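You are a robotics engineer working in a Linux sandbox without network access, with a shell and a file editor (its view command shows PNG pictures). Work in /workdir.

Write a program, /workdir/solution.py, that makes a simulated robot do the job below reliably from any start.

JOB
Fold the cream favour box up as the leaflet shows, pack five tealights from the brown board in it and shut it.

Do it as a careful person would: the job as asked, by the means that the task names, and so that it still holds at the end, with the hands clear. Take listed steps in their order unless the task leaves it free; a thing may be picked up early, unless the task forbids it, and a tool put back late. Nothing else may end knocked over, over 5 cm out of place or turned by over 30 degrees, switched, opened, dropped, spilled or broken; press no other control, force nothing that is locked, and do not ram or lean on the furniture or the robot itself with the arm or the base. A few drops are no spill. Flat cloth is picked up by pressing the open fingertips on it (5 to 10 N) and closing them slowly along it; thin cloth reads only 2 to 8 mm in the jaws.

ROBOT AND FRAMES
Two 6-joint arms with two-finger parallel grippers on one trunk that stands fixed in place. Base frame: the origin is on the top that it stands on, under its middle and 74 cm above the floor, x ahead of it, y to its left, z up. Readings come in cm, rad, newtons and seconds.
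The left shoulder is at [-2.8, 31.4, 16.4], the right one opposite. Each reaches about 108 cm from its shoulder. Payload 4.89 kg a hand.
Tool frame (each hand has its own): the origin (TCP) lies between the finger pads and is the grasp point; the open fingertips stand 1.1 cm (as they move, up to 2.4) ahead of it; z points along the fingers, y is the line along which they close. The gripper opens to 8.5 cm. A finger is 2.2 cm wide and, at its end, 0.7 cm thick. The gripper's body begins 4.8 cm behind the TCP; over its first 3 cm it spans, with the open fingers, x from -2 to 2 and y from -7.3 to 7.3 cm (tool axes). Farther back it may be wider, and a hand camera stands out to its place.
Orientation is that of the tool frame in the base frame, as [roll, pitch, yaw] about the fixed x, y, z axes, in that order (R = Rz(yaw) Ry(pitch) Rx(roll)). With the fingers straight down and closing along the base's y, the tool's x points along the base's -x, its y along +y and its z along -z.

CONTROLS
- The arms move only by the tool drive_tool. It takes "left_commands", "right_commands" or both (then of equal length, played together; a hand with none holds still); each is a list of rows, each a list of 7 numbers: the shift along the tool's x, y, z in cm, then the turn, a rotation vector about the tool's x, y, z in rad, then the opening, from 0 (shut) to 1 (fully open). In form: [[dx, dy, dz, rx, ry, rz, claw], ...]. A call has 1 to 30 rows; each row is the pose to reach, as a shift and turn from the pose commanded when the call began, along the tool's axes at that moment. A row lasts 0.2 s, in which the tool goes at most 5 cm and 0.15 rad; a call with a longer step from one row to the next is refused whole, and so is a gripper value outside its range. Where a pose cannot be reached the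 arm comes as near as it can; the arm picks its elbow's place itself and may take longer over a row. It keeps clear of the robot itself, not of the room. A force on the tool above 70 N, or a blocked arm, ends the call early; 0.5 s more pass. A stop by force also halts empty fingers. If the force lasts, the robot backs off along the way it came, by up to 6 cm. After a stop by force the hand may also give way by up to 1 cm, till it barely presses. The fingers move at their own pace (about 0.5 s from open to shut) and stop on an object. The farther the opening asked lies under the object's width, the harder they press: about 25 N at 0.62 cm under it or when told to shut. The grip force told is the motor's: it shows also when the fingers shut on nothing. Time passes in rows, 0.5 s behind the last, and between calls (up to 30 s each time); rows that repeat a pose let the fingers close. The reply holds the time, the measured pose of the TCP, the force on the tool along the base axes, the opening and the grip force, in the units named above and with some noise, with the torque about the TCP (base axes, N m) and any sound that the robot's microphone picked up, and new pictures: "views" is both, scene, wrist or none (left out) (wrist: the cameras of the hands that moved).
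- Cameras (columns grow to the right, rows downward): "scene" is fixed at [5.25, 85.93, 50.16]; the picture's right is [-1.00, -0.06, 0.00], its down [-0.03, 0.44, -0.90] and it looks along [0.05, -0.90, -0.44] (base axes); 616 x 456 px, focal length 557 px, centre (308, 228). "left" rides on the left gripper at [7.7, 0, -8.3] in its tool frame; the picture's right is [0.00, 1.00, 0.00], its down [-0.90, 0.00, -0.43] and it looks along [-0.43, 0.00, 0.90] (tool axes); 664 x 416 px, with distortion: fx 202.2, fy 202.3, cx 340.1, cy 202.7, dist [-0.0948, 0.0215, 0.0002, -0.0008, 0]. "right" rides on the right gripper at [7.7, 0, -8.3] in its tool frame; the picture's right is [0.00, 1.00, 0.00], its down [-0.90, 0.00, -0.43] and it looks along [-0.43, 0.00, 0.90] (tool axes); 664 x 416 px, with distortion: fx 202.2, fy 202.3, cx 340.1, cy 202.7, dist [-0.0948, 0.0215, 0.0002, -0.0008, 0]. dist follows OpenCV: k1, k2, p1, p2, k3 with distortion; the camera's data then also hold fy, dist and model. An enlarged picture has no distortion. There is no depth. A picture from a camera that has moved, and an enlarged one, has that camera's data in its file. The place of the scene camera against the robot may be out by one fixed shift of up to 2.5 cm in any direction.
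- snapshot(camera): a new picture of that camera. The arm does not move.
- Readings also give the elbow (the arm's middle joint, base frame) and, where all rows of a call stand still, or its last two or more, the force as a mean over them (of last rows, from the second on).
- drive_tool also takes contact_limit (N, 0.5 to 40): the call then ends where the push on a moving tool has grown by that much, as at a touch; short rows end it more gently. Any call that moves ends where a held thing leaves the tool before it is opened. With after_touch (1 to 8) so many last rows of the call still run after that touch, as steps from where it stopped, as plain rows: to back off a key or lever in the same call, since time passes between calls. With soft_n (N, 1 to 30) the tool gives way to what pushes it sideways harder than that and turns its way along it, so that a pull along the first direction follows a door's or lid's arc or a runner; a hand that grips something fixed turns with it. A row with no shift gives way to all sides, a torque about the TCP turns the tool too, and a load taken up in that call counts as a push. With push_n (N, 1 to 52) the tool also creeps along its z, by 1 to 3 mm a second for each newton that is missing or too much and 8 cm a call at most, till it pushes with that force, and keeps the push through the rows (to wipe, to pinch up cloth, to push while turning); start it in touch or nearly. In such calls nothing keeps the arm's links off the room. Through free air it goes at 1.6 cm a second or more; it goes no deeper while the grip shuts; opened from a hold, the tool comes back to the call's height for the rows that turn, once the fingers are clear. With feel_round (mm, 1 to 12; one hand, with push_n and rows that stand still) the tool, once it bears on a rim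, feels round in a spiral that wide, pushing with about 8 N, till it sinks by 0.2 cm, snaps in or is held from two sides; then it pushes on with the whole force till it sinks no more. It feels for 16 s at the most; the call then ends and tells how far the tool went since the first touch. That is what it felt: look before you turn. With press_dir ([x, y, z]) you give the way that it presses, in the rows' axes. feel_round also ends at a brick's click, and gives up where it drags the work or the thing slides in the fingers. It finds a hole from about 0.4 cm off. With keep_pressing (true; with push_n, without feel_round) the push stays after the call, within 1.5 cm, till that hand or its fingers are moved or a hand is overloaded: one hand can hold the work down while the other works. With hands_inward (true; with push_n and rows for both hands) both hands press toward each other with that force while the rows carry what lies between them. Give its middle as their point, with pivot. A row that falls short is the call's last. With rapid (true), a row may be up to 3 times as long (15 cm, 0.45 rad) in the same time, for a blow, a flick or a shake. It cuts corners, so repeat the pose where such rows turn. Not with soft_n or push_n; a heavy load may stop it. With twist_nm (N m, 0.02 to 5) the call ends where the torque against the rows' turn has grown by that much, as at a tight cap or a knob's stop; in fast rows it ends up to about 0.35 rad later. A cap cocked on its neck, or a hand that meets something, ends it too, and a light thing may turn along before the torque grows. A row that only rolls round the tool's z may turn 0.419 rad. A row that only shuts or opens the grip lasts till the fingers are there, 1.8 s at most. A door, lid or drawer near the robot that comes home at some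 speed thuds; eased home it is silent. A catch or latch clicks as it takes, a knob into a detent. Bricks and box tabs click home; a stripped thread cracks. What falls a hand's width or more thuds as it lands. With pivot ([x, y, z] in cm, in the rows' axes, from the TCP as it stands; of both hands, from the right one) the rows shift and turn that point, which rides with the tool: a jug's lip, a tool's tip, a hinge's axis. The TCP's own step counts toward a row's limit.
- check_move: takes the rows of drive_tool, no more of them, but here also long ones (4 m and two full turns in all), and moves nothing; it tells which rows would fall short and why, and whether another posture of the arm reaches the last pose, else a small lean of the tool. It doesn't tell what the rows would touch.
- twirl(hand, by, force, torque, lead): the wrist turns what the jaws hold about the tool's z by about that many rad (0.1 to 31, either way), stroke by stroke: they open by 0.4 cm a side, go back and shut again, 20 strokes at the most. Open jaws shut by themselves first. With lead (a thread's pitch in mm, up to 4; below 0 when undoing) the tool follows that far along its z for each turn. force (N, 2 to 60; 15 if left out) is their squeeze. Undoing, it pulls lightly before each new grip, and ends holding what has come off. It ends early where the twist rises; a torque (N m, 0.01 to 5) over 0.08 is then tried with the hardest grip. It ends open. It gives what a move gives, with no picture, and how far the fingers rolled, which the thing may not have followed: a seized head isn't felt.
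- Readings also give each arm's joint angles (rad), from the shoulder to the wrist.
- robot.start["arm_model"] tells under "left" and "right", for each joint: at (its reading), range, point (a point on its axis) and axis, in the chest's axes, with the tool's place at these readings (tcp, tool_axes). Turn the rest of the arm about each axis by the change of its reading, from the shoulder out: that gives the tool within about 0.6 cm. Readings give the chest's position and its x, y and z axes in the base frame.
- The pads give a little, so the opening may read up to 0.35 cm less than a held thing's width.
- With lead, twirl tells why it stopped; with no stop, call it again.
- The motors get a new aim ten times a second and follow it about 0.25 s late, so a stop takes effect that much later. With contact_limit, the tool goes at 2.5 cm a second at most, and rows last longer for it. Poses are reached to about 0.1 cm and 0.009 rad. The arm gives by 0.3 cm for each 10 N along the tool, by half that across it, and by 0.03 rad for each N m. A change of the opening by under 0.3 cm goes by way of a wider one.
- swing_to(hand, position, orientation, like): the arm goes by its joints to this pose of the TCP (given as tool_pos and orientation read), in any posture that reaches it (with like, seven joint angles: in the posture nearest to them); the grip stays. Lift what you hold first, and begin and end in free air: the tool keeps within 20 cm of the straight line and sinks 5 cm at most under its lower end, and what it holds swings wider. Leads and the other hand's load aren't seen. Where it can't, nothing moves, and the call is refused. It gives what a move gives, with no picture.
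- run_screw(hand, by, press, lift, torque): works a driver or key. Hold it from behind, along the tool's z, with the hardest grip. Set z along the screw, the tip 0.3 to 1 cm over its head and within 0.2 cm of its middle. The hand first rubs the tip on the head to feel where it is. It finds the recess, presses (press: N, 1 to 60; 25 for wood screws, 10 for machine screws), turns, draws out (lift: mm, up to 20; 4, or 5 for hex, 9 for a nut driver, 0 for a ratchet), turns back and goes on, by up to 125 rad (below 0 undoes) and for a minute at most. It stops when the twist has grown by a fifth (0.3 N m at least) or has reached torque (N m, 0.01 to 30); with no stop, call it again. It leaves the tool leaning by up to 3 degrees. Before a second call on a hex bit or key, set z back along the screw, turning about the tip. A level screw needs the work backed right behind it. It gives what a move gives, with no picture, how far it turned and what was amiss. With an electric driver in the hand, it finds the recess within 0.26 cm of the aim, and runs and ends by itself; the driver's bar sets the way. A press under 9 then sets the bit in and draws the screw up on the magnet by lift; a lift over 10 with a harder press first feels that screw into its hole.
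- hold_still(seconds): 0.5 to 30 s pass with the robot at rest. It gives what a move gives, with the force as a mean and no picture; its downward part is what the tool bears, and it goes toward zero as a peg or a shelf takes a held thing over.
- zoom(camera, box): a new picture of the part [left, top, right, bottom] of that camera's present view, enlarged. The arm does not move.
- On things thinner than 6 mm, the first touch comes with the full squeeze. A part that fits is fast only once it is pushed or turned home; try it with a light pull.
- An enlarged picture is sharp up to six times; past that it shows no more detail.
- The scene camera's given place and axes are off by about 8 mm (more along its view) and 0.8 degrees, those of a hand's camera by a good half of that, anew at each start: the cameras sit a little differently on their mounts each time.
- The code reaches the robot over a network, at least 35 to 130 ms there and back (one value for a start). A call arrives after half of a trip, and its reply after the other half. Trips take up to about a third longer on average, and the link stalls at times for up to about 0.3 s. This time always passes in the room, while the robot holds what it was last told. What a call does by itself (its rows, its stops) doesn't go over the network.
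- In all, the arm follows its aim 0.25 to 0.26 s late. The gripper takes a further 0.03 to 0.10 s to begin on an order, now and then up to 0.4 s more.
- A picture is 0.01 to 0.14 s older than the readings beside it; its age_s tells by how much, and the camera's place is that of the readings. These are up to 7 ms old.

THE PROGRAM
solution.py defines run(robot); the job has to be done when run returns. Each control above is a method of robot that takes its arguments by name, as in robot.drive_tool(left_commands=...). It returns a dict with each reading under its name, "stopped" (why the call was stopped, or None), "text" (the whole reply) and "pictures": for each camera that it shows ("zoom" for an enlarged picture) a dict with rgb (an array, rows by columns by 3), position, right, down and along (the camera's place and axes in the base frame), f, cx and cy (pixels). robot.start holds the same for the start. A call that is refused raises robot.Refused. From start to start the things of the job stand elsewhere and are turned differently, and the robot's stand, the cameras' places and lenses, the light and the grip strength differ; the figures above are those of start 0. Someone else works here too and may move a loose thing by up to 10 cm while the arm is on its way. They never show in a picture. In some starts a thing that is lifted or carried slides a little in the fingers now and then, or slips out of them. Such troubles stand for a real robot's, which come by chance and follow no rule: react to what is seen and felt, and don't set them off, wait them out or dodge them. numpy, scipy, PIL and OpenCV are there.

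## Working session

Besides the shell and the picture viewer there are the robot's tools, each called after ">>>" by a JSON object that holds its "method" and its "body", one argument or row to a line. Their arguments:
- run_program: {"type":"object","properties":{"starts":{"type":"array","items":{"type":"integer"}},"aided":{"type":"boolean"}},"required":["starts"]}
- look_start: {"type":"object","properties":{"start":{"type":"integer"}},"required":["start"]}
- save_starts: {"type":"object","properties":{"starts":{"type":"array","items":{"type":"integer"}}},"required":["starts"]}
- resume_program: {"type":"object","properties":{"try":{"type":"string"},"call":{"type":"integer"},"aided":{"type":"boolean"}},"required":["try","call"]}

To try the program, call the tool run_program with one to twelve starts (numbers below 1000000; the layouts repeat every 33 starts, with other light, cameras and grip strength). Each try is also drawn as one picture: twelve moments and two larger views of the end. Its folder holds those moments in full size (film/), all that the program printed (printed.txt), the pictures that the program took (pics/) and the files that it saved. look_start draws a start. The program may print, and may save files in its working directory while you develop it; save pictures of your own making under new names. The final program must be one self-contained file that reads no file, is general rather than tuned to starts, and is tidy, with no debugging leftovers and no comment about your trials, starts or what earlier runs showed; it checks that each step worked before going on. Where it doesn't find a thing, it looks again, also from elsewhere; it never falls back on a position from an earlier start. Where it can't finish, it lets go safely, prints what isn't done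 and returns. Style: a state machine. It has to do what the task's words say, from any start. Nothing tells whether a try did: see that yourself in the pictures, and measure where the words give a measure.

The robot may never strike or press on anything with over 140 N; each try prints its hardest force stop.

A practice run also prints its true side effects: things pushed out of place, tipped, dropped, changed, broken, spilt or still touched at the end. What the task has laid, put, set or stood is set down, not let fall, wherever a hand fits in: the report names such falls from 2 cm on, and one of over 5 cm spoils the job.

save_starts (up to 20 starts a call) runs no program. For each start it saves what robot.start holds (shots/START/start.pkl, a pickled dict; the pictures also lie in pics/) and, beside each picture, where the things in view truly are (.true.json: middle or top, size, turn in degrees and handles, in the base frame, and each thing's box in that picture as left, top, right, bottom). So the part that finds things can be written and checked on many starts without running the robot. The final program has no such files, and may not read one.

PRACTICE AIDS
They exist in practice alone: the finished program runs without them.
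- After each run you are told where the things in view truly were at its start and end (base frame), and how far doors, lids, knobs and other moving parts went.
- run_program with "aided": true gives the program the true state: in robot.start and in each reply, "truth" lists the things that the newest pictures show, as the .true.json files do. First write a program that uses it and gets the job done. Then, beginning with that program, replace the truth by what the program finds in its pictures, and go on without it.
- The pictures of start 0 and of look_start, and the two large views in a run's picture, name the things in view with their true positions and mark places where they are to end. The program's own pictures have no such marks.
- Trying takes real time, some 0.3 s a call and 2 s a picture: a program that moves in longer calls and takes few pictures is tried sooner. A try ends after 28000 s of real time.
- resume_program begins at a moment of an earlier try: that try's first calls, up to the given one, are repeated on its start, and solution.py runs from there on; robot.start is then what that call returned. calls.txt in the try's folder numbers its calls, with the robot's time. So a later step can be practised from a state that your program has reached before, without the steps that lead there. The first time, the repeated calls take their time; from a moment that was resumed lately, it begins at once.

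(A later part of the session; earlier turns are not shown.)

```bash
cd /workdir; cat src/e_fold.py src/f_pack.py
```

```text
# ---------------------------------------------------------------- folding

def rolled_over(pose):
    return pose._replace(R=pose.R * [-1, -1, 1])


class Folder:
    """Carries out the folds."""

    def __init__(self, rig, eyes):
        self.rig, self.room, self.eyes = rig, rig.room, eyes
        self.fold = self.stance = self.worker = self.holder = None

    def box_grips(self, heading):
        """Ways to take hold of the box, as poses from above down to the hold: a pinch on a raised
        side, or two fingertips pressed on the flat base."""
        state = self.room.state
        sides = standing_sides(state)
        for lean in (0, -15, 15):
            for name in sides:
                out = PANELS[name].out
                R = rot(X, lean) @ rot(Y, out[0] * (90 - state[name]) * .7) @ frame(-Z, X)
                grip = tip_at(folded(name, 11.3 * out + CARD / 2 * Z, state), R, 0.)
                ready = grip._replace(w=3.)
                yield lean, [shifted(ready, 7 * Z), shifted(ready, 3 * Z), ready, grip]
            if not sides:
                across = unit(np.cross(Z, heading + .01 * X))
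                R = rot(across, lean) @ frame(-Z, across)
                yield lean, [tip_at((z + 1.1 * abs(sind(lean))) * Z, R, 5.) for z in (HOVER, 1.5, .5, -.3)]

    def shift_plan(self, goal):
        """The best (clearance, arm, poses) for taking the box to a place."""
        start, options = self.room.box, []
        places = np.linspace(start, goal, int(abs((goal - start) / [1, 1, 3]).max()) + 2)
        for lean, grip in self.box_grips(to_local(start, goal[None] * [1, 1, 0])[0]):
            for poses in (grip, [rolled_over(pose) for pose in grip]):
                path = ([pose_at(start, pose) for pose in poses] + [pose_at(place, poses[-1]) for place in places]
                        + [pose_at(goal, pose) for pose in poses[::-1]])
                options += [(min(3, self.rig.path_gap(arm, path)) - .01 * abs(lean), arm, path) for arm in self.rig.arms]
        return max(options, key=lambda option: option[0])

    def shift_box(self, goal):
        """Move the box to a place, or part of the way if no hand can follow it so far."""
        rig = self.rig
        for share in (1, .65, .35):
            value, arm, path = self.shift_plan(self.room.box + share * (goal - self.room.box))
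            DEV.log(' shift', arm.name, share, round(value, 1), self.room.box, '->', goal)  #DEV
            if value > .3:
                break
        else:
            return
        rig.make_way(arm, path)
        rig.travel(arm, path[0])
        self.eyes.confirm_box([arm], .6)
        if rig.play({arm: path[1:3]}, contact_limit=12):
            raise Trouble('something is under the hand')
        rig.play({arm: path[3:4]}, .4, wait=3)
        rig.play({arm: path[4:-3]})
        rig.play({arm: path[-3:-2]}, wait=3)
        rig.play({arm: path[-2:]})
        self.eyes.view_box(arm)

    def make_room(self, make_tasks):
        """Plan one of some tasks, moving the box if there is no room for any: (task, stance, working arm)."""
        rig, room = self.rig, self.room
        for attempt in range(6):
            tasks, values = make_tasks(room.state), []
            for task in tasks:
                value, _, stance, side = task.plan(room, rig.rng, False)
                DEV.log(' plan', task.name, round(value, 1), side, stance)  #DEV
                if value > 1.3 - .25 * attempt:
                    return task, stance, rig.arms[side > 0]
                values.append(value)
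            for i in np.argsort(values)[::-1]:
                value, place, _, _ = tasks[i].plan(room, rig.rng, True)
                DEV.log(' plan moved', tasks[i].name, round(value, 1), place)  #DEV
                if value > max(max(values) + .3, 1.4 - .25 * attempt):
                    self.shift_box(place)
                    break
        raise Trouble('there is no room to work')

    def take_stance(self, make_folds):
        """Press the card down and bring the working hand over the start of a fold."""
        rig, room = self.rig, self.room
        fold, stance, _ = self.fold, self.stance, self.worker = self.make_room(make_folds)
        holder = self.holder = rig.other(self.worker)
        down = [pose_at(room.box, fold.hold(stance, height)) for height in (HOVER, 3, -.7)]
        rig.make_way(holder, down)
        rig.travel(holder, down[0])
        self.eyes.confirm_box([holder], .3 if fold.on_wall else .8)
        rig.play({holder: down[1:2]})
        if not rig.play({holder: down[2:]}, contact_limit=4) or holder.pose.p[2] > down[2].p[2] + 1.5:
            raise Trouble('the card is not at the expected height')
        DEV.log(' touch', holder.pose.p[2] - down[2].p[2] - .7, holder.force)  #DEV
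        holder.holding = True
        for _ in range(2):
            sink = np.clip(((30 if fold.on_wall else 35) - holder.force[2]) / STIFFNESS, -.3, .8)
            rig.play({holder: [shifted(holder.aim, -sink * Z)]}, .4, wait=1)
        rig.travel(self.worker, self.poses([hovering(fold.marks[0])])[0])
        self.eyes.confirm_box(rig.arms, 1.2)

    def poses(self, marks, offset=0.):
        return [pose_at(self.room.box, self.fold.work(self.stance, mark._replace(point=mark.point + offset)))
                for mark in marks]

    def follow(self, marks, offset=0., **options):
        """Take the working finger through marks. Returns the force on it in the box's axes."""
        self.rig.play({self.worker: self.poses(marks, offset)}, **options)
        return self.worker.force @ rot_z(self.room.box[2])

    def let_go(self):
        holder = self.holder
        steps = [.7 * Z, 1.4 * Z, HOVER * Z]
        if self.fold.on_wall:
            steps = to_world(self.room.box * Z, np.array([[0, 0, .7], [0, 0, 1.1], [0, -3, 1.3], [0, -4.5, 5]]))
        holder.holding = False
        self.rig.play({holder: [shifted(holder.aim, step) for step in steps]})

    def press_edge(self, mark, offset, force):
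        """Press the finger against a panel's edge. Returns the offset from the marks that gives this force."""
        out = self.fold.out
        for _ in range(4):
            push = self.follow([mark], offset, step=.6, wait=1) @ out
            DEV.say(self, 'preload')  #DEV
            offset = offset + out * (push - force) / STIFFNESS
            if push > 4:
                return offset
        raise Trouble('the edge is not where it was seen')

    def lift_edge(self, edge, first_top):
        """Raise a flat panel's edge: press against it, carry it up by friction, and grip lower."""
        low = edge(0, overlap=.1, push=-.9)
        felt = self.follow([shifted_mark(low, 1.5 * Z), shifted_mark(low, .4 * Z), low], wait=1)
        offset = self.press_edge(edge(0, overlap=.1, push=.45), np.clip(felt[2] - 3, -4, 10) / STIFFNESS * Z, 16)
        angles = [a for a in (0, 0, 3, 7, 12, 17, 22, 28, 34, 41, 48) if a <= first_top]
        self.follow([edge(a, overlap=.1, push=.45) for a in angles], offset, wait=1)
        DEV.say(self, 'stroke 1')  #DEV
        overlap = .55 + .11 * edge.panel.length
        self.follow([edge(a, overlap=.1, push=-.8) for a in (first_top - 5, 22)] + [edge(12, 0, overlap, -1)], offset)
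        offset = self.press_edge(edge(12, 0, overlap, .3), offset, 10)
        self.follow([edge(a, 0, overlap, .3) for a in (12, 17, 23, 29, 36, 43, 50)], offset)
        DEV.say(self, 'stroke 2')  #DEV

    def catch_edge(self, edge, angle, wall=0.):
        """Set the finger under the edge of a panel that already stands up."""
        self.follow([shifted_mark(edge(angle, wall, push=-1.2), 2 * Z), edge(angle, wall, push=-1.2), edge(angle, wall)])

    def fold_flap(self, names):
        self.take_stance(lambda state: [flap_fold(name, state) for name in names])
        name = self.fold.name
        top, rest = BENDS[name]
        edge, now = Edge(name, self.room.state), self.room.state.get(name, 0)
        if now < 20:
            self.lift_edge(edge, 34)
        else:
            self.catch_edge(edge, min(now - 5, 75))
        self.follow([edge(a) for a in np.linspace(np.clip(now, 55, 80), top, 14)], wait=1)
        self.rig.call('hold_still', seconds=9)
        DEV.say(self, 'over')  #DEV
        away = edge(rest - 15, push=-1)
        self.follow([edge(a) for a in np.linspace(top, rest, 7)] + [away, hovering(away)])
        self.room.state = {**edge.bent(min(top, 155), 0), name: rest}
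        self.let_go()

    def pinch_fold(self, make_folds):
        self.take_stance(make_folds)
        fold = self.fold
        self.follow([shifted_mark(fold.mark(fold.now, 2.5), 3 * Z), fold.mark(fold.now, 2.5)])
        self.follow([fold.mark(fold.now)], wait=3)
        DEV.say(self, 'gripped')  #DEV
        self.follow([fold.mark(angle) for angle in np.linspace(fold.now, fold.top, 20)], wait=1)
        self.rig.call('hold_still', seconds=8)
        DEV.say(self, 'ear over' if 'ear' in fold.name else 'lifted back')  #DEV
        self.follow([fold.mark(angle) for angle in np.linspace(fold.top, fold.rest, 9)])
        loose = fold.mark(fold.rest, 2.5)
        self.follow([loose], wait=2)
        self.follow([shifted_mark(loose, -3 * loose.normal[:, 2]), shifted_mark(hovering(loose), -3 * loose.normal[:, 2])])
        self.room.state = fold.bent(fold.rest)
        self.let_go()

    def turn_ear(self, names):
        self.pinch_fold(lambda state: [EarFold(name, state) for name in names])

    def raise_back(self):
        self.pinch_fold(lambda state: [BackFold(wing, state) for wing in LID_FLAPS[:2]])

    def fold_front(self):
        self.take_stance(lambda state: [front_fold(state)])
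        state = self.room.state
        if state.get('front wall', 0) < 30:
            self.raise_front(state)
            self.roll_over(state, 42, 22, 18)
        else:
            self.roll_over(state, *(state[name] for name in FRONT))
        self.tuck_tabs(state)
        self.room.state = {**state, **dict.fromkeys(FRONT + SIDES + EARS[:2], 90)}
        self.let_go()

    def raise_front(self, state):
        edge, (wall, bend) = Edge('inner wall', state), front_angles(state)
        if wall + bend < 15:
            self.lift_edge(edge, 48)
        else:
            self.catch_edge(edge, bend - 5, wall)
        self.follow([edge(a, wall) for a in (56, 63, 70)] + [edge(70, a) for a in np.linspace(wall, 86, 11)], wait=15)
        DEV.say(self, 'up')  #DEV
        self.follow([edge(*angles) for angles in ((58, 80), (48, 70), (38, 58), (28, 45), (20, 33), (12, 25))])
        behind = hovering(crease_mark(state, 20, 10, 5))
        self.follow([behind._replace(roll=roll, width=0.) for roll in range(0, 91, 15)])

    def roll_over(self, state, wall, top, inner):
        """Push the front wall upright and bend its top square; bent less, it would keep the tabs out of
        their slots. The fingers stay shut meanwhile, as a single one would curl. Then, while the inner
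        finger keeps the wall up, the outer one comes down behind it."""
        behind = crease_mark(state, 20, 10, 5)
        rising = np.linspace([wall - 10, top, inner], [91, max(top, 35), max(inner, 28)], 7)
        self.follow([hovering(behind), behind] + [crease_mark(state, *angles) for angles in rising]
                    + [crease_mark(state, 92, angle, 28) for angle in (55, 75)], wait=1)
        DEV.say(self, 'crease')  #DEV
        self.follow([pinch_mark(state, -5.85, 4.6, 0.)], step=.4, wait=10)
        DEV.say(self, 'flat')  #DEV
        self.follow([pinch_mark(state, y, z, 0.) for y, z in (
            (-5.85, 5.1), (-5.7, 5.5), (-5.3, 5.75), (-4.8, 6.1), (-4.2, 6.45))])
        DEV.say(self, 'slid')  #DEV
        self.follow([pinch_mark(state, -4.2, 6.45, width) for width in np.linspace(.9, 6.5, 7)]
                    + [pinch_mark(state, -4.2, 6.6, 6.5, 18)])
        DEV.say(self, 'open')  #DEV
        self.follow([pinch_mark(state, *mark) for mark in (
            (-4.1, 6.2, 6, 17), (-3.9, 5.8, 5.4, 16), (-3.6, 5.4, 4.9, 14), (-3.2, 4.9, 4.6, 9), (-2.7, 4.4, 4.5, 0))])
        DEV.say(self, 'catch')  #DEV

    def tuck_tabs(self, state):
        """Pinch the two walls together low down, where the fingers have most leverage, then press the tabs home."""
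        def pinch(*points):
            self.follow([pinch_mark(state, y, z, y + 6.86) for y, z in points], wait=1)

        pinch((-2.6, 4.3), (-2.85, 3.4), (-3.25, 2.5), (-3.7, 1.8))
        for _ in range(5):
            pinch((-4.2, 1.35))
            DEV.say(self, 'low')  #DEV
            pinch((-4.7, 1.3), (-5.3, 1.45), (-5.9, 1.6))
            self.follow([pinch_mark(state, -6.38, 1.7, 0.)], wait=3)
            DEV.say(self, 'shut')  #DEV
            if self.worker.pose.w < 1.15:
                break
        self.follow([pinch_mark(state, -6.05, z, .65) for z in (1.6, 1.3, 1)], wait=2)
        DEV.say(self, 'down')  #DEV
        self.follow([pinch_mark(state, -5, 1.2, 2.7)], wait=2)
        DEV.say(self, 'loose')  #DEV
        self.follow([pinch_mark(state, -5, 7.5, 2.7), pinch_mark(state, -6.2, 7.5, 0.)], wait=2)
        self.follow([pinch_mark(state, -6.2, z, 0.) for z in (6.2, 5.7, 5.3, 5, 4.7)], wait=2)
        DEV.say(self, 'home')  #DEV
        self.follow([pinch_mark(state, -6.2, z, 0.) for z in (6, HOVER)])

    def shut_lid(self):
        """The back wall comes up first, so that the wings pass over the ears; it gives a little again as
        the flap passes the front wall."""
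        self.take_stance(lambda state: [lid_fold(state)])
        state = self.room.state
        edge, start = Edge('lid', state), (state.get('lid', 0), state.get('back wall', 0), 3.5)
        self.follow([edge(*start, -2), edge(*start)])
        upright = max(start[0], 12), 92, 1.9
        for mark in np.r_[np.linspace(start, upright, 6)[1:], np.linspace(upright, (42, 92, 1.9), 4)[1:]]:
            self.follow([edge(*mark)], step=1.2)
            DEV.say(self, 'rise %d %d' % tuple(mark[:2]))  #DEV
        self.rig.call('hold_still', seconds=9)
        self.let_go()
        closing = [edge(*angles, 1.9) for angles in ((55, 89), (64, 88), (70, 88), (76, 89), (82, 90), (87, 90))]
        self.rig.make_way(self.worker, self.poses(closing))
        DEV.say(self, 'lid alone')  #DEV
        for mark in closing:
            self.rig.play({self.worker: self.poses([mark])}, contact_limit=6)
            DEV.say(self, f"lid {mark.state['lid']} {mark.state['back wall']}")  #DEV
        DEV.lid(self, edge)  #DEV
        self.follow([hovering(edge(90, 90))])

# ---------------------------------------------------------------- packing
# A tealight is lowered where there is room and slid to its place: (the way the fingers close, path).

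SPOTS = [(0, [(5.2, 0)]), (90, [(0, 1.5), (1.5, 3.6), (2.7, 3.6)]), (90, [(-2.6, .5), (-2.8, 3.6), (-2, 3.6)]),
         (0, [(-5.8, .1), (-5.2, .1)]), (90, [(0, -2.5)])]
GRIP_DEPTH, CARRY_HEIGHT = 1.2, 7.2


def light_grip(foot, yaw, lean, width=0.):
    """The pose that holds a tealight standing at foot."""
    R = rot_z(yaw) @ frame(vec(sind(lean), 0, -cosd(lean)), Y)
    return tip_at(foot + (LIGHT_HEIGHT - GRIP_DEPTH) * Z, R, 2 * LIGHT_RADIUS)._replace(w=width)


class Placing(Task):
    """One tealight's way into the box. Its stance: which tealight, the hand's roll as it takes it,
    its lean, and which way round it stands in the box."""

    def __init__(self, room, spot):
        self.name, (self.yaw, self.path) = 'tealight', spot
        self.feet = room.lights - LIGHT_HEIGHT / 2 * Z
        self.bounds = np.array([(0, len(self.feet) - .001), (-180, 180), (-20, 20), (0, 1.999)]).T
        self.start = self.swept = box_points(room.state)

    def take(self, stance, height=0., width=6.5):
        return light_grip(self.feet[stance[..., 0].astype(int)] + height * Z, stance[..., 1], stance[..., 2], width)

    def put(self, stance, point, height=CARD, width=0.):
        return light_grip(vec(*point, height), self.yaw + 180 * stance[..., 3].astype(int), stance[..., 2], width)

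    def clearance(self, room, side, places, stances, floor):
        def arm(pose):
            q, usable = inverse(side, pose)
            spheres = forward(side, q, pose.w + 0 * q[:, 0])[1]
            return q, spheres, np.where(usable, room.arm_gap(spheres), -20)

        taking, spheres, gap = arm(self.take(stances))
        gap = np.minimum(gap, arm_gap(spheres, forward(-side, np.array([1.5, -.12, .7, .58, 1.57, 0]))[1]))
        neighbours = np.array([np.r_[np.delete(room.lights, i, 0), [-50 * Z]] for i in range(len(self.feet))])
        hand, radii = spheres[:, HAND:], RADII[HAND:]
        gap = least(gap, 2.5, arm(self.take(stances, 14))[2], gaps(to_local(places, hand), radii, raised(self.start), 0) + 1.5,
                    gaps(hand, radii, neighbours[stances[:, 0].astype(int)], 2.1) + 2)
        for point, height in ((self.path[-1], CARD), (self.path[0], CARD), (self.path[0], CARRY_HEIGHT)):
            putting, _, free = arm(pose_at(places, self.put(stances, point, height, 5.)))
            gap = np.minimum(gap, free)
        return gap - .03 * abs(stances[:, 2]) - .03 * abs(taking - putting)[:, 5]


class Packer:
    """Carries tealights into the box."""

    def __init__(self, folder):
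        self.folder, self.rig, self.room, self.eyes = folder, folder.rig, folder.room, folder.eyes

    def carry(self, arm, goal):
        """Straight and level if that way is free."""
        start, turn = arm.aim, turn_between(arm.aim.R, goal.R)
        line = [Pose(start.p + (goal.p - start.p) * t, start.R @ Rotation.from_rotvec(turn * t).as_matrix(), 0.)
                for t in np.linspace(0, 1, 16)]
        spheres = self.rig.spheres_at(arm, line)[0]
        if min(self.rig.path_gap(arm, line), arm_gap(spheres, self.rig.other(arm).spheres()).min()) > 1:
            self.rig.play({arm: [goal]}, 3.)
        else:
            DEV.log(' carry by route')  #DEV
            self.rig.travel(arm, goal)

    def pack_one(self, spot):
        rig, room = self.rig, self.room
        task, stance, arm = self.folder.make_room(lambda state: [Placing(room, spot)])
        index = int(stance[0])

        def put(*arguments):
            return pose_at(room.box, task.put(stance, *arguments))

        rig.make_way(arm, [task.take(stance), task.take(stance, 14), put(task.path[0]), put(task.path[0], 14)])
        rig.travel(arm, task.take(stance, 12))
        task.feet[index] = self.eyes.find_light(arm, index) - LIGHT_HEIGHT / 2 * Z
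        rig.play({arm: [task.take(stance, 2.5)]})
        if rig.play({arm: [task.take(stance)]}, contact_limit=6):
            raise Trouble('a finger met something')
        rig.play({arm: [task.take(stance, width=0.)]}, wait=3)
        rig.lost_hold = False
        rig.play({arm: [task.take(stance, 1, 0.), task.take(stance, CARRY_HEIGHT - task.feet[index, 2], 0.)]}, 2.5)
        DEV.log(' lifted', arm.pose.w, arm.force, rig.lost_hold)  #DEV
        self.carry(arm, put(task.path[0], CARRY_HEIGHT))
        DEV.log(' carried', arm.pose.w, arm.force, rig.lost_hold)  #DEV
        touched = rig.play({arm: [put(task.path[0], CARD - .1)]}, contact_limit=4)
        DEV.log(' down', touched, arm.pose.p[2] - put(task.path[0]).p[2], arm.pose.w, arm.force)  #DEV
        floor = CARD + arm.pose.p[2] - put(task.path[0]).p[2] + .05
        rig.play({arm: [put(point, floor + .12) for point in task.path] + [put(task.path[-1], floor)]}, 1., wait=1)
        DEV.log(' slid', arm.pose.w, arm.force)  #DEV
        width = 2 * LIGHT_RADIUS + .6
        rig.play({arm: [put(task.path[-1], floor, width)]}, wait=3)
        DEV.log(' open', arm.pose.w, arm.force)  #DEV
        rig.play({arm: [put(task.path[-1], floor + rise, width) for rise in (1.2, 3, 10)]})
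        room.lights = np.delete(room.lights, index, 0)
```

```bash
cd /workdir; cat src/z_dev.py src/y_truth.py src/x1.py src/x2.py; cat tools/lf.sh tools/lg.sh tools/ed.py; du -sh runs; df -h /workdir
```

```text
import pickle, time
np.set_printoptions(precision=2, suppress=True, linewidth=200)
class Dev:
    def __init__(s): s.f=open('log.txt','a'); s.n=0; s.truth={}; s.seen={}; s.tl=[]; s.t=0; s.k=0; s.last={}
    def log(s,*a): print(*a,file=s.f,flush=True)
    def extra(s,r):
        keys=('head pan','stops so far','time','left_','right_','chest','left joints','right joints','stopped in row')
        return ' | '.join(l for l in r['text'].split('\n') if not l.startswith(keys))[:200]
    def called(s,name,r):
        s.n+=1; s.t=r.get('time',s.t); s.text=r['text']
        if name=='drive_tool' and not r['stopped'] and s.extra(r): s.log('   note:',s.extra(r))
        if r.get('truth') is not None and r.get('pictures'):
            s.seen={t['name'].replace('cream favour ','').replace('box ','').replace('lid wing','wing').replace('lid flap','flap').replace('tuck flap','flap'):t for t in r['truth']}; s.truth.update(s.seen)
            s.tl=[t for t in r['truth'] if t['name']=='tealight']
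    def ang(s): return {k:t['now'] for k,t in s.seen.items() if 'now' in t}
    def place(s,n): t=s.truth[n]; return np.array([*t['centre'][:2],t['yaw']],float)
    def changes(s):
        a=s.ang(); c={k:v for k,v in a.items() if abs(v-s.last.get(k,0))>1.5}; s.last.update(c); return ' '.join(f'{k}={v}' for k,v in c.items())
    def keep(s,tag,reply,rig,**more):
        s.k+=1; pickle.dump(dict(tag=tag,pictures=reply['pictures'],truth=s.truth,seen=list(s.seen),tl=s.tl,q=[a.q for a in rig.arms],poses=[tuple(a.pose) for a in rig.arms],**more),open(f'v{s.k:03d}.pkl','wb'))
DEV=Dev()
LAYOUTS=np.array([[14.0, 17.5, -170.0, 9.6, -24.2, -87.0, 40.6, -1.9, -105.0], [18.1, 16.4, 149.0, 16.6, -21.3, 82.0, 47.1, 3.3, -95.0], [16.7, 24.6, 165.0, 10.7, -19.5, 87.0, 43.8, 15.7, -104.0], [11.7, 27.3, -168.0, 18.3, -21.1, -26.0, 46.7, 14.0, -90.0], [8.2, 21.5, -172.0, 12.4, -22.2, 168.0, 43.1, 7.0, -104.0], [18.2, 28.0, 15.0, 19.7, -13.2, -154.0, 47.9, 0.7, -86.0], [8.2, 20.1, -144.0, 20.4, -20.7, -105.0, 43.5, 14.6, -88.0], [11.5, 26.2, -160.0, 20.1, -12.4, 87.0, 48.8, 12.1, -85.0], [9.5, 24.8, -178.0, 16.7, -19.7, 1.0, 41.9, 22.4, -86.0], [6.8, 22.3, 156.0, 11.8, -22.0, -176.0, 41.9, 6.5, -79.0], [8.7, 18.5, 156.0, 14.0, -20.1, -100.0, 42.3, 15.3, -97.0], [13.4, 22.5, 3.0, 15.9, -22.6, -110.0, 47.9, 2.0, -90.0], [9.2, 20.9, 158.0, 21.4, -24.2, -75.0, 42.7, 15.6, -99.0], [10.6, 17.2, 156.0, 16.3, -21.3, -93.0, 45.1, 1.5, -85.0], [17.9, -19.0, -3.0, 15.1, 20.6, 79.0, -18.0, -12.0, 90.0], [9.0, 24.0, 156.0, 14.8, -17.7, -9.0, 46.3, 10.9, -75.0], [9.1, -20.8, 6.0, 14.0, 22.0, 88.0, -18.0, -12.0, 90.0], [20.5, 19.9, 19.0, 20.2, -13.4, 25.0, 47.2, 11.7, -88.0], [12.3, 22.2, -142.0, 24.1, -18.4, -1.0, 48.3, 4.6, -100.0], [14.2, -20.1, 18.0, 11.2, 20.2, 82.0, -18.0, -12.0, 90.0], [16.8, -26.0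, -17.0, 18.3, 20.0, -82.0, -18.0, -12.0, 90.0], [6.4, -24.0, -33.0, 9.2, 23.7, -69.0, -18.0, -12.0, 90.0], [5.4, 20.5, -155.0, 12.5, -18.9, -76.0, 39.2, 14.3, -90.0], [17.6, 26.2, 159.0, 17.4, -20.1, 61.0, 47.4, 3.9, -93.0], [14.9, 22.2, -179.0, 15.0, -17.2, -84.0, 43.4, -2.6, -96.0], [18.0, 27.5, -8.0, 11.3, -16.9, 88.0, 48.3, -0.5, -93.0], [14.2, 23.2, -170.0, 11.6, -15.5, 87.0, 45.1, 9.7, -85.0], [8.3, 22.3, 160.0, 20.4, -18.5, -96.0, 42.4, 20.6, -96.0], [3.8, 21.4, 143.0, 8.8, -23.7, -82.0, 37.1, 18.4, -85.0], [16.7, -26.5, 169.0, 7.6, 24.9, 87.0, -18.0, -12.0, 90.0], [9.4, 27.0, -7.0, 15.1, -25.0, -103.0, 37.7, 10.3, -97.0], [11.7, 22.5, 171.0, 11.3, -18.3, -90.0, 40.0, -3.4, -98.0], [8.5, 21.2, 155.0, 20.8, -16.9, -11.0, 49.4, 9.2, -94.0]]).reshape(-1,3,3)
class TruthEyes(Eyes):
    def shoot(s,tag,arms,**more):
        pics={}; seen={}; tl=[]
        for a in arms:
            r=s.rig.call('snapshot',camera=getattr(a,'name',a)); pics.update(r['pictures']); seen.update(DEV.seen); tl+=[t for t in DEV.tl if t['centre'] not in [u['centre'] for u in tl]]
        DEV.seen=seen; DEV.tl=tl; DEV.keep(tag,dict(pictures=pics),s.rig,state=dict(s.room.state),box=s.room.box,**more)
    def survey(s):
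        rig,room=s.rig,s.room
        DEV.called('start',rig.robot.start); DEV.keep('start',rig.robot.start,rig)
        for a in rig.arms:
            if abs(a.pose.p[1])>66:
                foot=FOOT*[1,a.side,1]; d=(a.pose.p-foot)*[1,1,0]; rig.play({a:[shifted(a.aim,-d*(1-34/norm(d)))]})
        rig.play({a:[Pose(np.r_[a.aim.p[:2],44],a.aim.R,0.)] for a in rig.arms})
        for a in sorted(rig.arms,key=lambda a:-a.side*a.pose.p[1]): rig.travel(a,Pose(vec(22,-18*a.side,46),frame(-Z,Y),0.))
        s.shoot('survey',[*rig.arms,'scene'])
        DEV.layout=norm(LAYOUTS[:,0]-DEV.place('box')).argmin(); _,room.board,room.leaflet=LAYOUTS[DEV.layout]
        room.table=(-35,25) if room.leaflet[0]<0 else (-4,60)
        room.lights=np.array([t['centre'] for t in DEV.tl]); room.box=DEV.place('box'); DEV.log('survey',room.box,room.board,room.leaflet,len(room.lights))
    def view_box(s,fav=None):
        room=s.room; a=s.go_look(to_world(room.box,np.array([[0,3.,0]]))[0],room.box[2]+np.array([0,180,20,-20,160,200]),(24,29,34),fav)
        s.shoot('view',[a]); room.box=DEV.place('box'); room.state={**room.state,**DEV.ang()}
        if 'lid' in DEV.seen and 'back wall' not in DEV.seen:
            w=np.arange(0,91.); l=room.state['lid']; c=to_local(room.box,np.array([DEV.seen['lid']['centre']]))[0]
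            room.state['back wall']=w[np.hypot(6.66+5.28*cosd(w)+6.15*cosd(w+l)-c[1],.15+5.28*sind(w)+6.15*sind(w+l)-c[2]).argmin()]; DEV.log('  back wall',room.state['back wall'])
        DEV.log(f'[{DEV.n}] t={DEV.t} view',a.name,room.box,DEV.changes())
    def confirm_box(s,arms,tol):
        s.shoot('confirm',arms)
        if 'box' in DEV.seen:
            p=DEV.place('box'); d=norm((p-s.room.box)*[1,1,.2]); s.room.box=p
            if d>tol: DEV.log('MOVED',p,d); raise Trouble('the box has moved')
    def find_light(s,arm,i):
        s.shoot('light',[arm]); c=np.array([t['centre'] for t in DEV.tl]); c=c[norm(c-s.room.lights[i]).argmin()]
        if norm(c-s.room.lights[i])>.5: DEV.log('LIGHT MOVED',c,s.room.lights[i])
        return c
def say(f,tag):
    a=f.worker; force=a.force@rot_z(f.room.box[2]); n=DEV.n; ex=DEV.extra(dict(text=DEV.text))
    if tag[:3]=='lid': f.eyes.shoot(tag,f.rig.arms)
    elif DEV.verbose(tag): f.rig.call('snapshot',camera=a.name)
    DEV.log(f'  [{n}]',tag,'f',np.round([force@f.fold.out,force@f.fold.across,force[2]],1),'w',a.pose.w,'z',round(a.pose.p[2]+tip_length(a.pose.w)*a.pose.R[2,2],2),'hf',f.holder.force[2],DEV.changes(),ex)
DEV.say=say; DEV.verbose=lambda tag:tag not in('preload','stroke 1','rest','stroke 2','gripped','ear 50','ear over','over','bent')

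def resumed(robot,layout,make_fold,stance,worker,state={}):
    global F
    rig=Rig(robot,Room()); room=rig.room; eyes=TruthEyes(rig); F=Folder(rig,eyes); _,room.board,room.leaflet=LAYOUTS[layout]; room.table=(-35,25) if room.leaflet[0]<0 else (-4,60)
    eyes.shoot('resume',rig.arms); room.box=DEV.place('box'); room.state={**DEV.ang(),**state}
    if make_fold:
        F.fold,F.stance,F.worker=make_fold(room.state),np.array(stance),rig.arms[worker]; F.holder=rig.other(F.worker); F.holder.holding=True
        F.holder.aim=shifted(F.holder.aim._replace(w=0.),-F.holder.force/STIFFNESS*[.5,.5,1])
    return F
def attempt(f,*a):
    for k in range(2):
        try: DEV.log('==',f.__name__,*a); f(*a); F.eyes.view_box(F.worker); return
        except Trouble as e:
            DEV.log('TROUBLE',e)
            for arm in F.rig.arms: arm.holding=False
            F.rig.play({F.worker:[F.worker.aim._replace(w=F.worker.aim.w and F.worker.aim.w+1)]},wait=3)
            F.rig.play({arm:[shifted(arm.aim,max(0,14-arm.aim.p[2])*Z)] for arm in F.rig.arms}); F.eyes.view_box()
    raise SystemExit
def run(robot):
    global F
    rig=Rig(robot,Room()); eyes=TruthEyes(rig); F=Folder(rig,eyes); P=Packer(F); room=rig.room
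    eyes.survey(); eyes.view_box()
    def group(f,names):
        tried=[]
        for k in range(len(names)):
            left=[n for n in names if room.state.get(n,0)<(62 if n in SIDES else 72)]
            left=[n for n in left if n not in tried]
            if left: attempt(f,left); tried.append(F.fold.name)
    group(F.fold_flap,SIDES); group(F.turn_ear,EARS)
    if min(room.state.get(n,0) for n in EARS[:2])<60: return
    for k in range(2):
        if room.state.get('front wall',0)<80: attempt(F.fold_front)
    if room.state['inner wall']+room.state['wall top']<165: return
    group(F.fold_flap,LID_FLAPS)
    for spot in SPOTS: attempt(P.pack_one,spot); DEV.log(to_local(room.box,np.array([t['centre'] for t in DEV.tl])).round(1).tolist())
    attempt(F.raise_back)
    attempt(F.shut_lid)
def lid(F,edge):
    def press(dy,dz):
        F.rig.play({F.worker:F.poses([shifted_mark(edge(90,90,1.9),vec(0,dy,dz))])},contact_limit=15); DEV.say(F,f'lid press {dy} {dz}')
    press(0,0); press(-.3,-.3); press(0,.5); press(0,2); press(0,-.3); press(-.6,-.7)
    F.rig.call('hold_still',seconds=20); press(0,.5); press(0,2)
DEV.lid=lid
#!/bin/bash
cd /workdir; for d in $(ls -d runs/* | tail -$1); do echo "#### $d"; grep TROUBLE $d/log.txt | cut -c1-150; sed -n "/== $2/,\$p" $d/log.txt | grep -v "stop: .*by as much" | grep -Ev "${3:-plan |touch|preload|stroke|rest f|gripped|ear 50| shift| over f|== fold_flap| view}" | sed -e 's/  */ /g' -e 's/left/L/g; s/right/R/g; s/front/F/g; s/back/B/g; s/ wall//g; s/hf [0-9.]*//' | cut -c1-140 | uniq -w 50; done
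#!/bin/bash
# lg.sh N pattern-to-drop
cd /workdir; for d in $(ls -d runs/* | tail -$1); do echo "#### $d"; grep -v "stop: .*by as much" $d/log.txt | grep -Ev "${2:-zzzz}" | sed -e 's/  */ /g' -e 's/left/L/g; s/right/R/g; s/front/F/g; s/back/B/g; s/ wall//g' | cut -c1-${3:-150}; done
def sub(p,a,b,n=1):
    p='/workdir/'+p; s=open(p).read(); assert a in s,(p,a); open(p,'w').write(s.replace(a,b) if n==0 else s.replace(a,b,n))
def cut(p,a,b,new):
    p='/workdir/'+p; s=open(p).read(); i=s.index(a); j=s.index(b,i) if b else len(s); open(p,'w').write(s[:i]+new+s[j:])
2.6G	runs
Filesystem      Size  Used Avail Use% Mounted on
/dev/vda        252G  4.2G   77G   6% /
```

>>> {"method": "run_program", "body": {
  "starts": [1,11,17,14],
  "aided": true
}}

```text
start 1: the program ran to its end; ended at 1006 s after 478 calls; force stops 0; side effects: none; picture: runs/044_start1/film.png
truly, at the start (base frame, cm): cream favour box middle [18.1, 16.4, 0.2], turned 149.0 degrees; tealight middle [8.1, -24.6, 1.9], turned -115.0 degrees; cream favour box inside top [18.0, 16.3, 0.3], turned 149.0 degrees; tealight middle [24.0, -26.8, 1.9], turned -64.0 degrees; tealight middle [16.7, -21.2, 1.9], turned -98.0 degrees; tealight middle [9.3, -15.7, 1.9], turned -132.0 degrees; tealight middle [25.2, -17.9, 1.9], turned -81.0 degrees; box leaflet middle [47.1, 3.3, 13.3], turned -95.0 degrees; cream favour box left side middle [27.8, 10.5, 0.2], turned to -0.0 degrees (shut 90.0, open 0.0); cream favour box left front ear middle [32.6, 18.4, 0.2], turned to -0.0 degrees (shut 90.0, open 0.0); cream favour box left back ear middle [22.9, 2.7, 0.2], turned to 0.0 degrees (shut 90.0, open 0.0); cream favour box left lid wing middle [17.2, -4.6, 0.2], turned to 0.0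 degrees (shut 90.0, open 0.0); cream favour box front wall middle [23.0, 24.4, 0.2], turned to -0.0 degrees (shut 90.0, open 0.0); cream favour box wall top middle [24.5, 26.9, 0.2], turned to -0.0 degrees (shut 90.0, open 0.0)
truly, at the end (base frame, cm): cream favour box middle [27.0, 19.3, 0.2], turned 160.0 degrees; tealight middle [22.0, 21.5, 1.3], turned -48.0 degrees; cream favour box inside top [26.9, 19.2, 0.3], turned 160.0 degrees; tealight middle [21.8, 17.3, 1.3], turned -18.0 degrees; tealight middle [32.3, 17.5, 1.3], turned -51.0 degrees; tealight middle [27.8, 21.6, 1.3], turned -47.0 degrees; cream favour box lid flap middle [25.4, 15.0, 15.1], turned to 99.6 degrees (shut 90.0, open 0.0); cream favour box lid middle [24.1, 11.5, 10.2], turned to 55.3 degrees (shut 90.0, open 0.0); cream favour box right lid wing middle [17.0, 16.2, 9.9], turned to 88.5 degrees (shut 90.0, open 0.0); cream favour box left lid wing middle [32.4, 10.6, 9.9], turned to 93.7 degrees (shut 90.0, open 0.0); cream favour box wall top middle [29.2, 25.3, 5.4], turned to 93.9 degrees (shut 90.0, open 0.0); cream favour box right side middle [18.9, 22.3, 2.8], turned to 90.3 degrees (shut 90.0, open 0.0); cream favour box inner wall middle [29.1, 24.9, 2.8], turned to 85.3 degrees (shut 90.0, open 0.0); cream favour box back wall middle [24.1, 11.5, 2.2], turned to 50.7 degrees (shut 90.0, open 0.0); cream favour box front wall middle [29.3, 25.6, 2.8], turned to 89.5 degrees (shut 90.0, open 0.0); cream favour box left side middle [35.1, 16.3, 2.8], turned to 90.2 degrees (shut 90.0, open 0.0)
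truly, parts that move: cream favour box left side turns from 90 (shut) to 0 (open) degrees: -0 at the start, -0 to 153.6 on the way, 90.2 at the end; cream favour box left front ear turns from 90 (shut) to 0 (open) degrees: -0 at the start, -54.8 to 150 on the way, 89.6 at the end; cream favour box left back ear turns from 90 (shut) to 0 (open) degrees: 0 at the start, -53.6 to 145.8 on the way, 86.4 at the end; cream favour box left lid wing turns from 90 (shut) to 0 (open) degrees: 0 at the start, 0 to 163 on the way, 93.7 at the end; cream favour box front wall turns from 90 (shut) to 0 (open) degrees: -0 at the start, -0.1 to 90.5 on the way, 89.5 at the end; cream favour box wall top turns from 90 (shut) to 0 (open) degrees: -0 at the start, -0 to 98.3 on the way, 93.9 at the end; cream favour box back wall turns from 90 (shut) to 0 (open) degrees: -0 at the start, -0.8 to 90.5 on the way, 50.7 at the end; cream favour box right side turns from 90 (shut) to 0 (open) degrees: -0 at the start, -0 to 150.9 on the way, 90.3 at the end

start 11: the program ran to its end; ended at 1030 s after 479 calls; force stops 0; side effects: none; picture: runs/044_start11/film.png
truly, at the start (base frame, cm): cream favour box middle [13.4, 22.5, 0.2], turned 3.0 degrees; tealight middle [6.8, -24.2, 1.9], turned -127.0 degrees; cream favour box inside top [13.4, 22.6, 0.3], turned 3.0 degrees; tealight middle [9.9, -15.7, 1.9], turned -144.0 degrees; tealight middle [21.9, -29.6, 1.9], turned -76.0 degrees; tealight middle [24.9, -21.1, 1.9], turned -93.0 degrees; box leaflet middle [47.9, 2.0, 13.3], turned -90.0 degrees; cream favour box right front ear middle [25.2, 13.9, 0.2], turned to -0.0 degrees (shut 90.0, open 0.0); brown board middle [15.9, -22.6, 0.5], turned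 -110.0 degrees; cream favour box inner wall middle [14.3, 7.2, 0.2], turned to 0.0 degrees (shut 90.0, open 0.0); cream favour box wall top middle [14.1, 10.2, 0.2], turned to -0.0 degrees (shut 90.0, open 0.0); cream favour box right side middle [24.7, 23.1, 0.2], turned to -0.0 degrees (shut 90.0, open 0.0)
truly, at the end (base frame, cm): cream favour box middle [22.5, 2.0, 0.2], turned -17.0 degrees; tealight middle [27.8, 0.2, 1.3], turned -84.0 degrees; cream favour box inside top [22.6, 2.2, 0.3], turned -17.0 degrees; tealight middle [27.5, 4.5, 1.3], turned -99.0 degrees; tealight middle [21.5, 6.2, 1.3], turned -70.0 degrees; tealight middle [17.6, 3.8, 1.3], turned -81.0 degrees; tealight middle [21.8, -0.4, 1.3], turned -100.0 degrees; cream favour box lid flap middle [23.8, 6.3, 15.2], turned to 96.9 degrees (shut 90.0, open 0.0); cream favour box lid middle [24.9, 9.9, 10.2], turned to 55.6 degrees (shut 90.0, open 0.0); cream favour box right lid wing middle [32.2, 5.7, 9.9], turned to 89.0 degrees (shut 90.0, open 0.0); cream favour box left lid wing middle [16.5, 10.4, 9.9], turned to 91.7 degrees (shut 90.0, open 0.0); cream favour box wall top middle [20.7, -4.1, 5.4], turned to 92.2 degrees (shut 90.0, open 0.0); cream favour box right back ear middle [29.8, 6.5, 2.8], turned to 88.8 degrees (shut 90.0, open 0.0); cream favour box right side middle [30.8, -0.4, 2.8], turned to 90.8 degrees (shut 90.0, open 0.0); cream favour box back wall middle [24.9, 10.0, 2.2], turned to 51.0 degrees (shut 90.0, open 0.0); cream favour box left back ear middle [18.9, 9.8, 2.7], turned to 88.9 degrees (shut 90.0, open 0.0)
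truly, parts that move: cream favour box right front ear turns from 90 (shut) to 0 (open) degrees: -0 at the start, -56.5 to 149 on the way, 89.6 at the end; cream favour box inner wall turns from 90 (shut) to 0 (open) degrees: 0 at the start, 0 to 109.6 on the way, 87 at the end; cream favour box wall top turns from 90 (shut) to 0 (open) degrees: -0 at the start, -0 to 97.2 on the way, 92.2 at the end; cream favour box right side turns from 90 (shut) to 0 (open) degrees: -0 at the start, -0 to 154.1 on the way, 90.8 at the end; cream favour box back wall turns from 90 (shut) to 0 (open) degrees: -0 at the start, -0.7 to 90.5 on the way, 51 at the end; cream favour box right back ear turns from 90 (shut) to 0 (open) degrees: 0 at the start, -56.4 to 149.5 on the way, 88.8 at the end; cream favour box front wall turns from 90 (shut) to 0 (open) degrees: -0 at the start, -0.1 to 90.5 on the way, 89.5 at the end; cream favour box left side turns from 90 (shut) to 0 (open) degrees: -0 at the start, -0 to 155.6 on the way, 91 at the end

start 17: the program ran to its end; ended at 1016 s after 479 calls; force stops 0; side effects: none; picture: runs/044_start17/film.png
truly, at the start (base frame, cm): cream favour box middle [20.5, 19.9, 0.2], turned 19.0 degrees; tealight middle [19.5, -22.5, 1.9], turned -9.0 degrees; cream favour box inside top [20.5, 20.1, 0.3], turned 19.0 degrees; tealight middle [12.7, -8.0, 1.9], turned 42.0 degrees; tealight middle [20.8, -4.2, 1.9], turned 59.0 degrees; tealight middle [27.7, -18.7, 1.9], turned 8.0 degrees; tealight middle [20.2, -13.4, 1.9], turned 25.0 degrees; box leaflet middle [47.2, 11.7, 13.3], turned -88.0 degrees; cream favour box right front ear middle [34.2, 14.8, 0.2], turned to -0.0 degrees (shut 90.0, open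 0.0); cream favour box right side middle [31.2, 23.6, 0.2], turned to -0.0 degrees (shut 90.0, open 0.0); cream favour box right back ear middle [28.2, 32.4, 0.2], turned to 0.0 degrees (shut 90.0, open 0.0); brown board middle [20.2, -13.4, 0.5], turned 25.0 degrees; cream favour box front wall middle [23.5, 11.1, 0.2], turned to -0.0 degrees (shut 90.0, open 0.0); cream favour box wall top middle [24.5, 8.3, 0.2], turned to -0.0 degrees (shut 90.0, open 0.0); cream favour box inner wall middle [25.4, 5.5, 0.2], turned to 0.0 degrees (shut 90.0, open 0.0)
truly, at the end (base frame, cm): cream favour box middle [24.9, 9.8, 0.2], turned -2.0 degrees; tealight middle [30.5, 9.5, 1.3], turned 56.0 degrees; cream favour box inside top [25.0, 10.0, 0.3], turned -2.0 degrees; tealight middle [29.1, 13.6, 1.3], turned 40.0 degrees; tealight middle [23.2, 13.3, 1.3], turned 56.0 degrees; tealight middle [19.8, 10.1, 1.3], turned 133.0 degrees; tealight middle [24.9, 7.3, 1.3], turned 27.0 degrees; cream favour box lid flap middle [25.1, 14.4, 15.2], turned to 99.1 degrees (shut 90.0, open 0.0); cream favour box lid middle [25.3, 18.1, 10.2], turned to 55.0 degrees (shut 90.0, open 0.0); cream favour box left lid wing middle [17.1, 16.5, 9.9], turned to 92.7 degrees (shut 90.0, open 0.0); cream favour box right lid wing middle [33.4, 15.8, 9.9], turned to 89.2 degrees (shut 90.0, open 0.0); cream favour box wall top middle [24.7, 3.5, 5.5], turned to 83.3 degrees (shut 90.0, open 0.0); cream favour box left back ear middle [19.6, 16.4, 2.7], turned to 88.9 degrees (shut 90.0, open 0.0); cream favour box left side middle [16.4, 10.2, 2.8], turned to 91.1 degrees (shut 90.0, open 0.0); cream favour box back wall middle [25.3, 18.1, 2.2], turned to 50.9 degrees (shut 90.0, open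 0.0); cream favour box inner wall middle [24.7, 3.8, 2.9], turned to 95.9 degrees (shut 90.0, open 0.0)
truly, parts that move: cream favour box right front ear turns from 90 (shut) to 0 (open) degrees: -0 at the start, -54.9 to 146.9 on the way, 89.6 at the end; cream favour box right side turns from 90 (shut) to 0 (open) degrees: -0 at the start, -0 to 153.7 on the way, 91 at the end; cream favour box right back ear turns from 90 (shut) to 0 (open) degrees: 0 at the start, -54.9 to 149.8 on the way, 88.9 at the end; cream favour box front wall turns from 90 (shut) to 0 (open) degrees: -0 at the start, -0.1 to 90.9 on the way, 89.5 at the end; cream favour box wall top turns from 90 (shut) to 0 (open) degrees: -0 at the start, -0 to 96.2 on the way, 83.3 at the end; cream favour box inner wall turns from 90 (shut) to 0 (open) degrees: 0 at the start, 0 to 110.3 on the way, 95.9 at the end; cream favour box back wall turns from 90 (shut) to 0 (open) degrees: -0 at the start, -0.4 to 50.9 on the way, 50.9 at the end; cream favour box left side turns from 90 (shut) to 0 (open) degrees: -0 at the start, -0 to 150.8 on the way, 91.1 at the end

start 14: the program ran to its end; ended at 1217 s after 525 calls; force stops 0; side effects: none; picture: runs/044_start14/film.png
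truly, at the start (base frame, cm): cream favour box middle [17.9, -19.0, 0.2], turned -3.0 degrees; tealight middle [8.1, 26.5, 1.9], turned 113.0 degrees; cream favour box inside top [17.9, -18.9, 0.3], turned -3.0 degrees; tealight middle [23.8, 23.5, 1.9], turned 62.0 degrees; tealight middle [15.1, 20.6, 1.9], turned 79.0 degrees; tealight middle [6.4, 17.7, 1.9], turned 96.0 degrees; tealight middle [22.1, 14.7, 1.9], turned 45.0 degrees; cream favour box right lid wing middle [29.1, -1.2, 0.2], turned to 0.0 degrees (shut 90.0, open 0.0); cream favour box right back ear middle [29.7, -10.4, 0.2], turned to 0.0 degrees (shut 90.0, open 0.0); cream favour box right side middle [29.2, -19.7, 0.2], turned to -0.0 degrees (shut 90.0, open 0.0); cream favour box lid middle [18.9, -0.9, 0.2], turned to -0.0 degrees (shut 90.0, open 0.0); cream favour box lid flap middle [19.4, 7.4, 0.2], turned to 0.0 degrees (shut 90.0, open 0.0); cream favour box back wall middle [18.4, -9.7, 0.2], turned to -0.0 degrees (shut 90.0, open 0.0); large taped parcel middle [30.0, 83.0, 9.0], turned 178.0 degrees; cream favour box right front ear middle [28.6, -28.9, 0.2], turned to -0.0 degrees (shut 90.0, open 0.0)
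truly, at the end (base frame, cm): cream favour box middle [12.2, -12.2, 0.2], turned -117.0 degrees; tealight middle [9.7, -17.3, 1.3], turned 31.0 degrees; cream favour box inside top [12.3, -12.3, 0.3], turned -117.0 degrees; tealight middle [14.0, -17.3, 1.3], turned 1.0 degrees; tealight middle [14.7, -7.6, 1.3], turned -12.0 degrees; tealight middle [9.6, -11.1, 1.3], turned 131.0 degrees; tealight middle [19.1, 16.5, 1.9], turned 85.0 degrees; cream favour box lid flap middle [16.0, -14.1, 15.2], turned to 94.6 degrees (shut 90.0, open 0.0); cream favour box lid middle [19.5, -15.9, 10.2], turned to 55.9 degrees (shut 90.0, open 0.0); cream favour box right lid wing middle [14.0, -22.4, 9.9], turned to 88.5 degrees (shut 90.0, open 0.0); cream favour box left lid wing middle [21.3, -7.8, 9.9], turned to 94.7 degrees (shut 90.0, open 0.0); cream favour box wall top middle [6.5, -9.4, 5.4], turned to 94.3 degrees (shut 90.0, open 0.0); cream favour box right back ear middle [15.3, -20.2, 2.8], turned to 88.9 degrees (shut 90.0, open 0.0); cream favour box right side middle [8.3, -19.9, 2.8], turned to 90.4 degrees (shut 90.0, open 0.0); cream favour box back wall middle [19.6, -15.9, 2.2], turned to 51.3 degrees (shut 90.0, open 0.0); cream favour box left back ear middle [20.4, -10.0, 2.8], turned to 88.6 degrees (shut 90.0, open 0.0)
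truly, parts that move: cream favour box right lid wing turns from 90 (shut) to 0 (open) degrees: 0 at the start, 0 to 161.9 on the way, 88.5 at the end; cream favour box right back ear turns from 90 (shut) to 0 (open) degrees: 0 at the start, -41.6 to 149.7 on the way, 88.9 at the end; cream favour box right side turns from 90 (shut) to 0 (open) degrees: -0 at the start, -0 to 150.1 on the way, 90.4 at the end; cream favour box lid turns from 90 (shut) to 0 (open) degrees: -0 at the start, -0.7 to 93.2 on the way, 55.9 at the end; cream favour box lid flap turns from 90 (shut) to 0 (open) degrees: 0 at the start, 0 to 172 on the way, 94.6 at the end; cream favour box back wall turns from 90 (shut) to 0 (open) degrees: -0 at the start, -0.7 to 90.5 on the way, 51.3 at the end; cream favour box right front ear turns from 90 (shut) to 0 (open) degrees: -0 at the start, -41.7 to 148.9 on the way, 89.6 at the end; cream favour box front wall turns from 90 (shut) to 0 (open) degrees: -0 at the start, -0.1 to 90.5 on the way, 89.5 at the end
```

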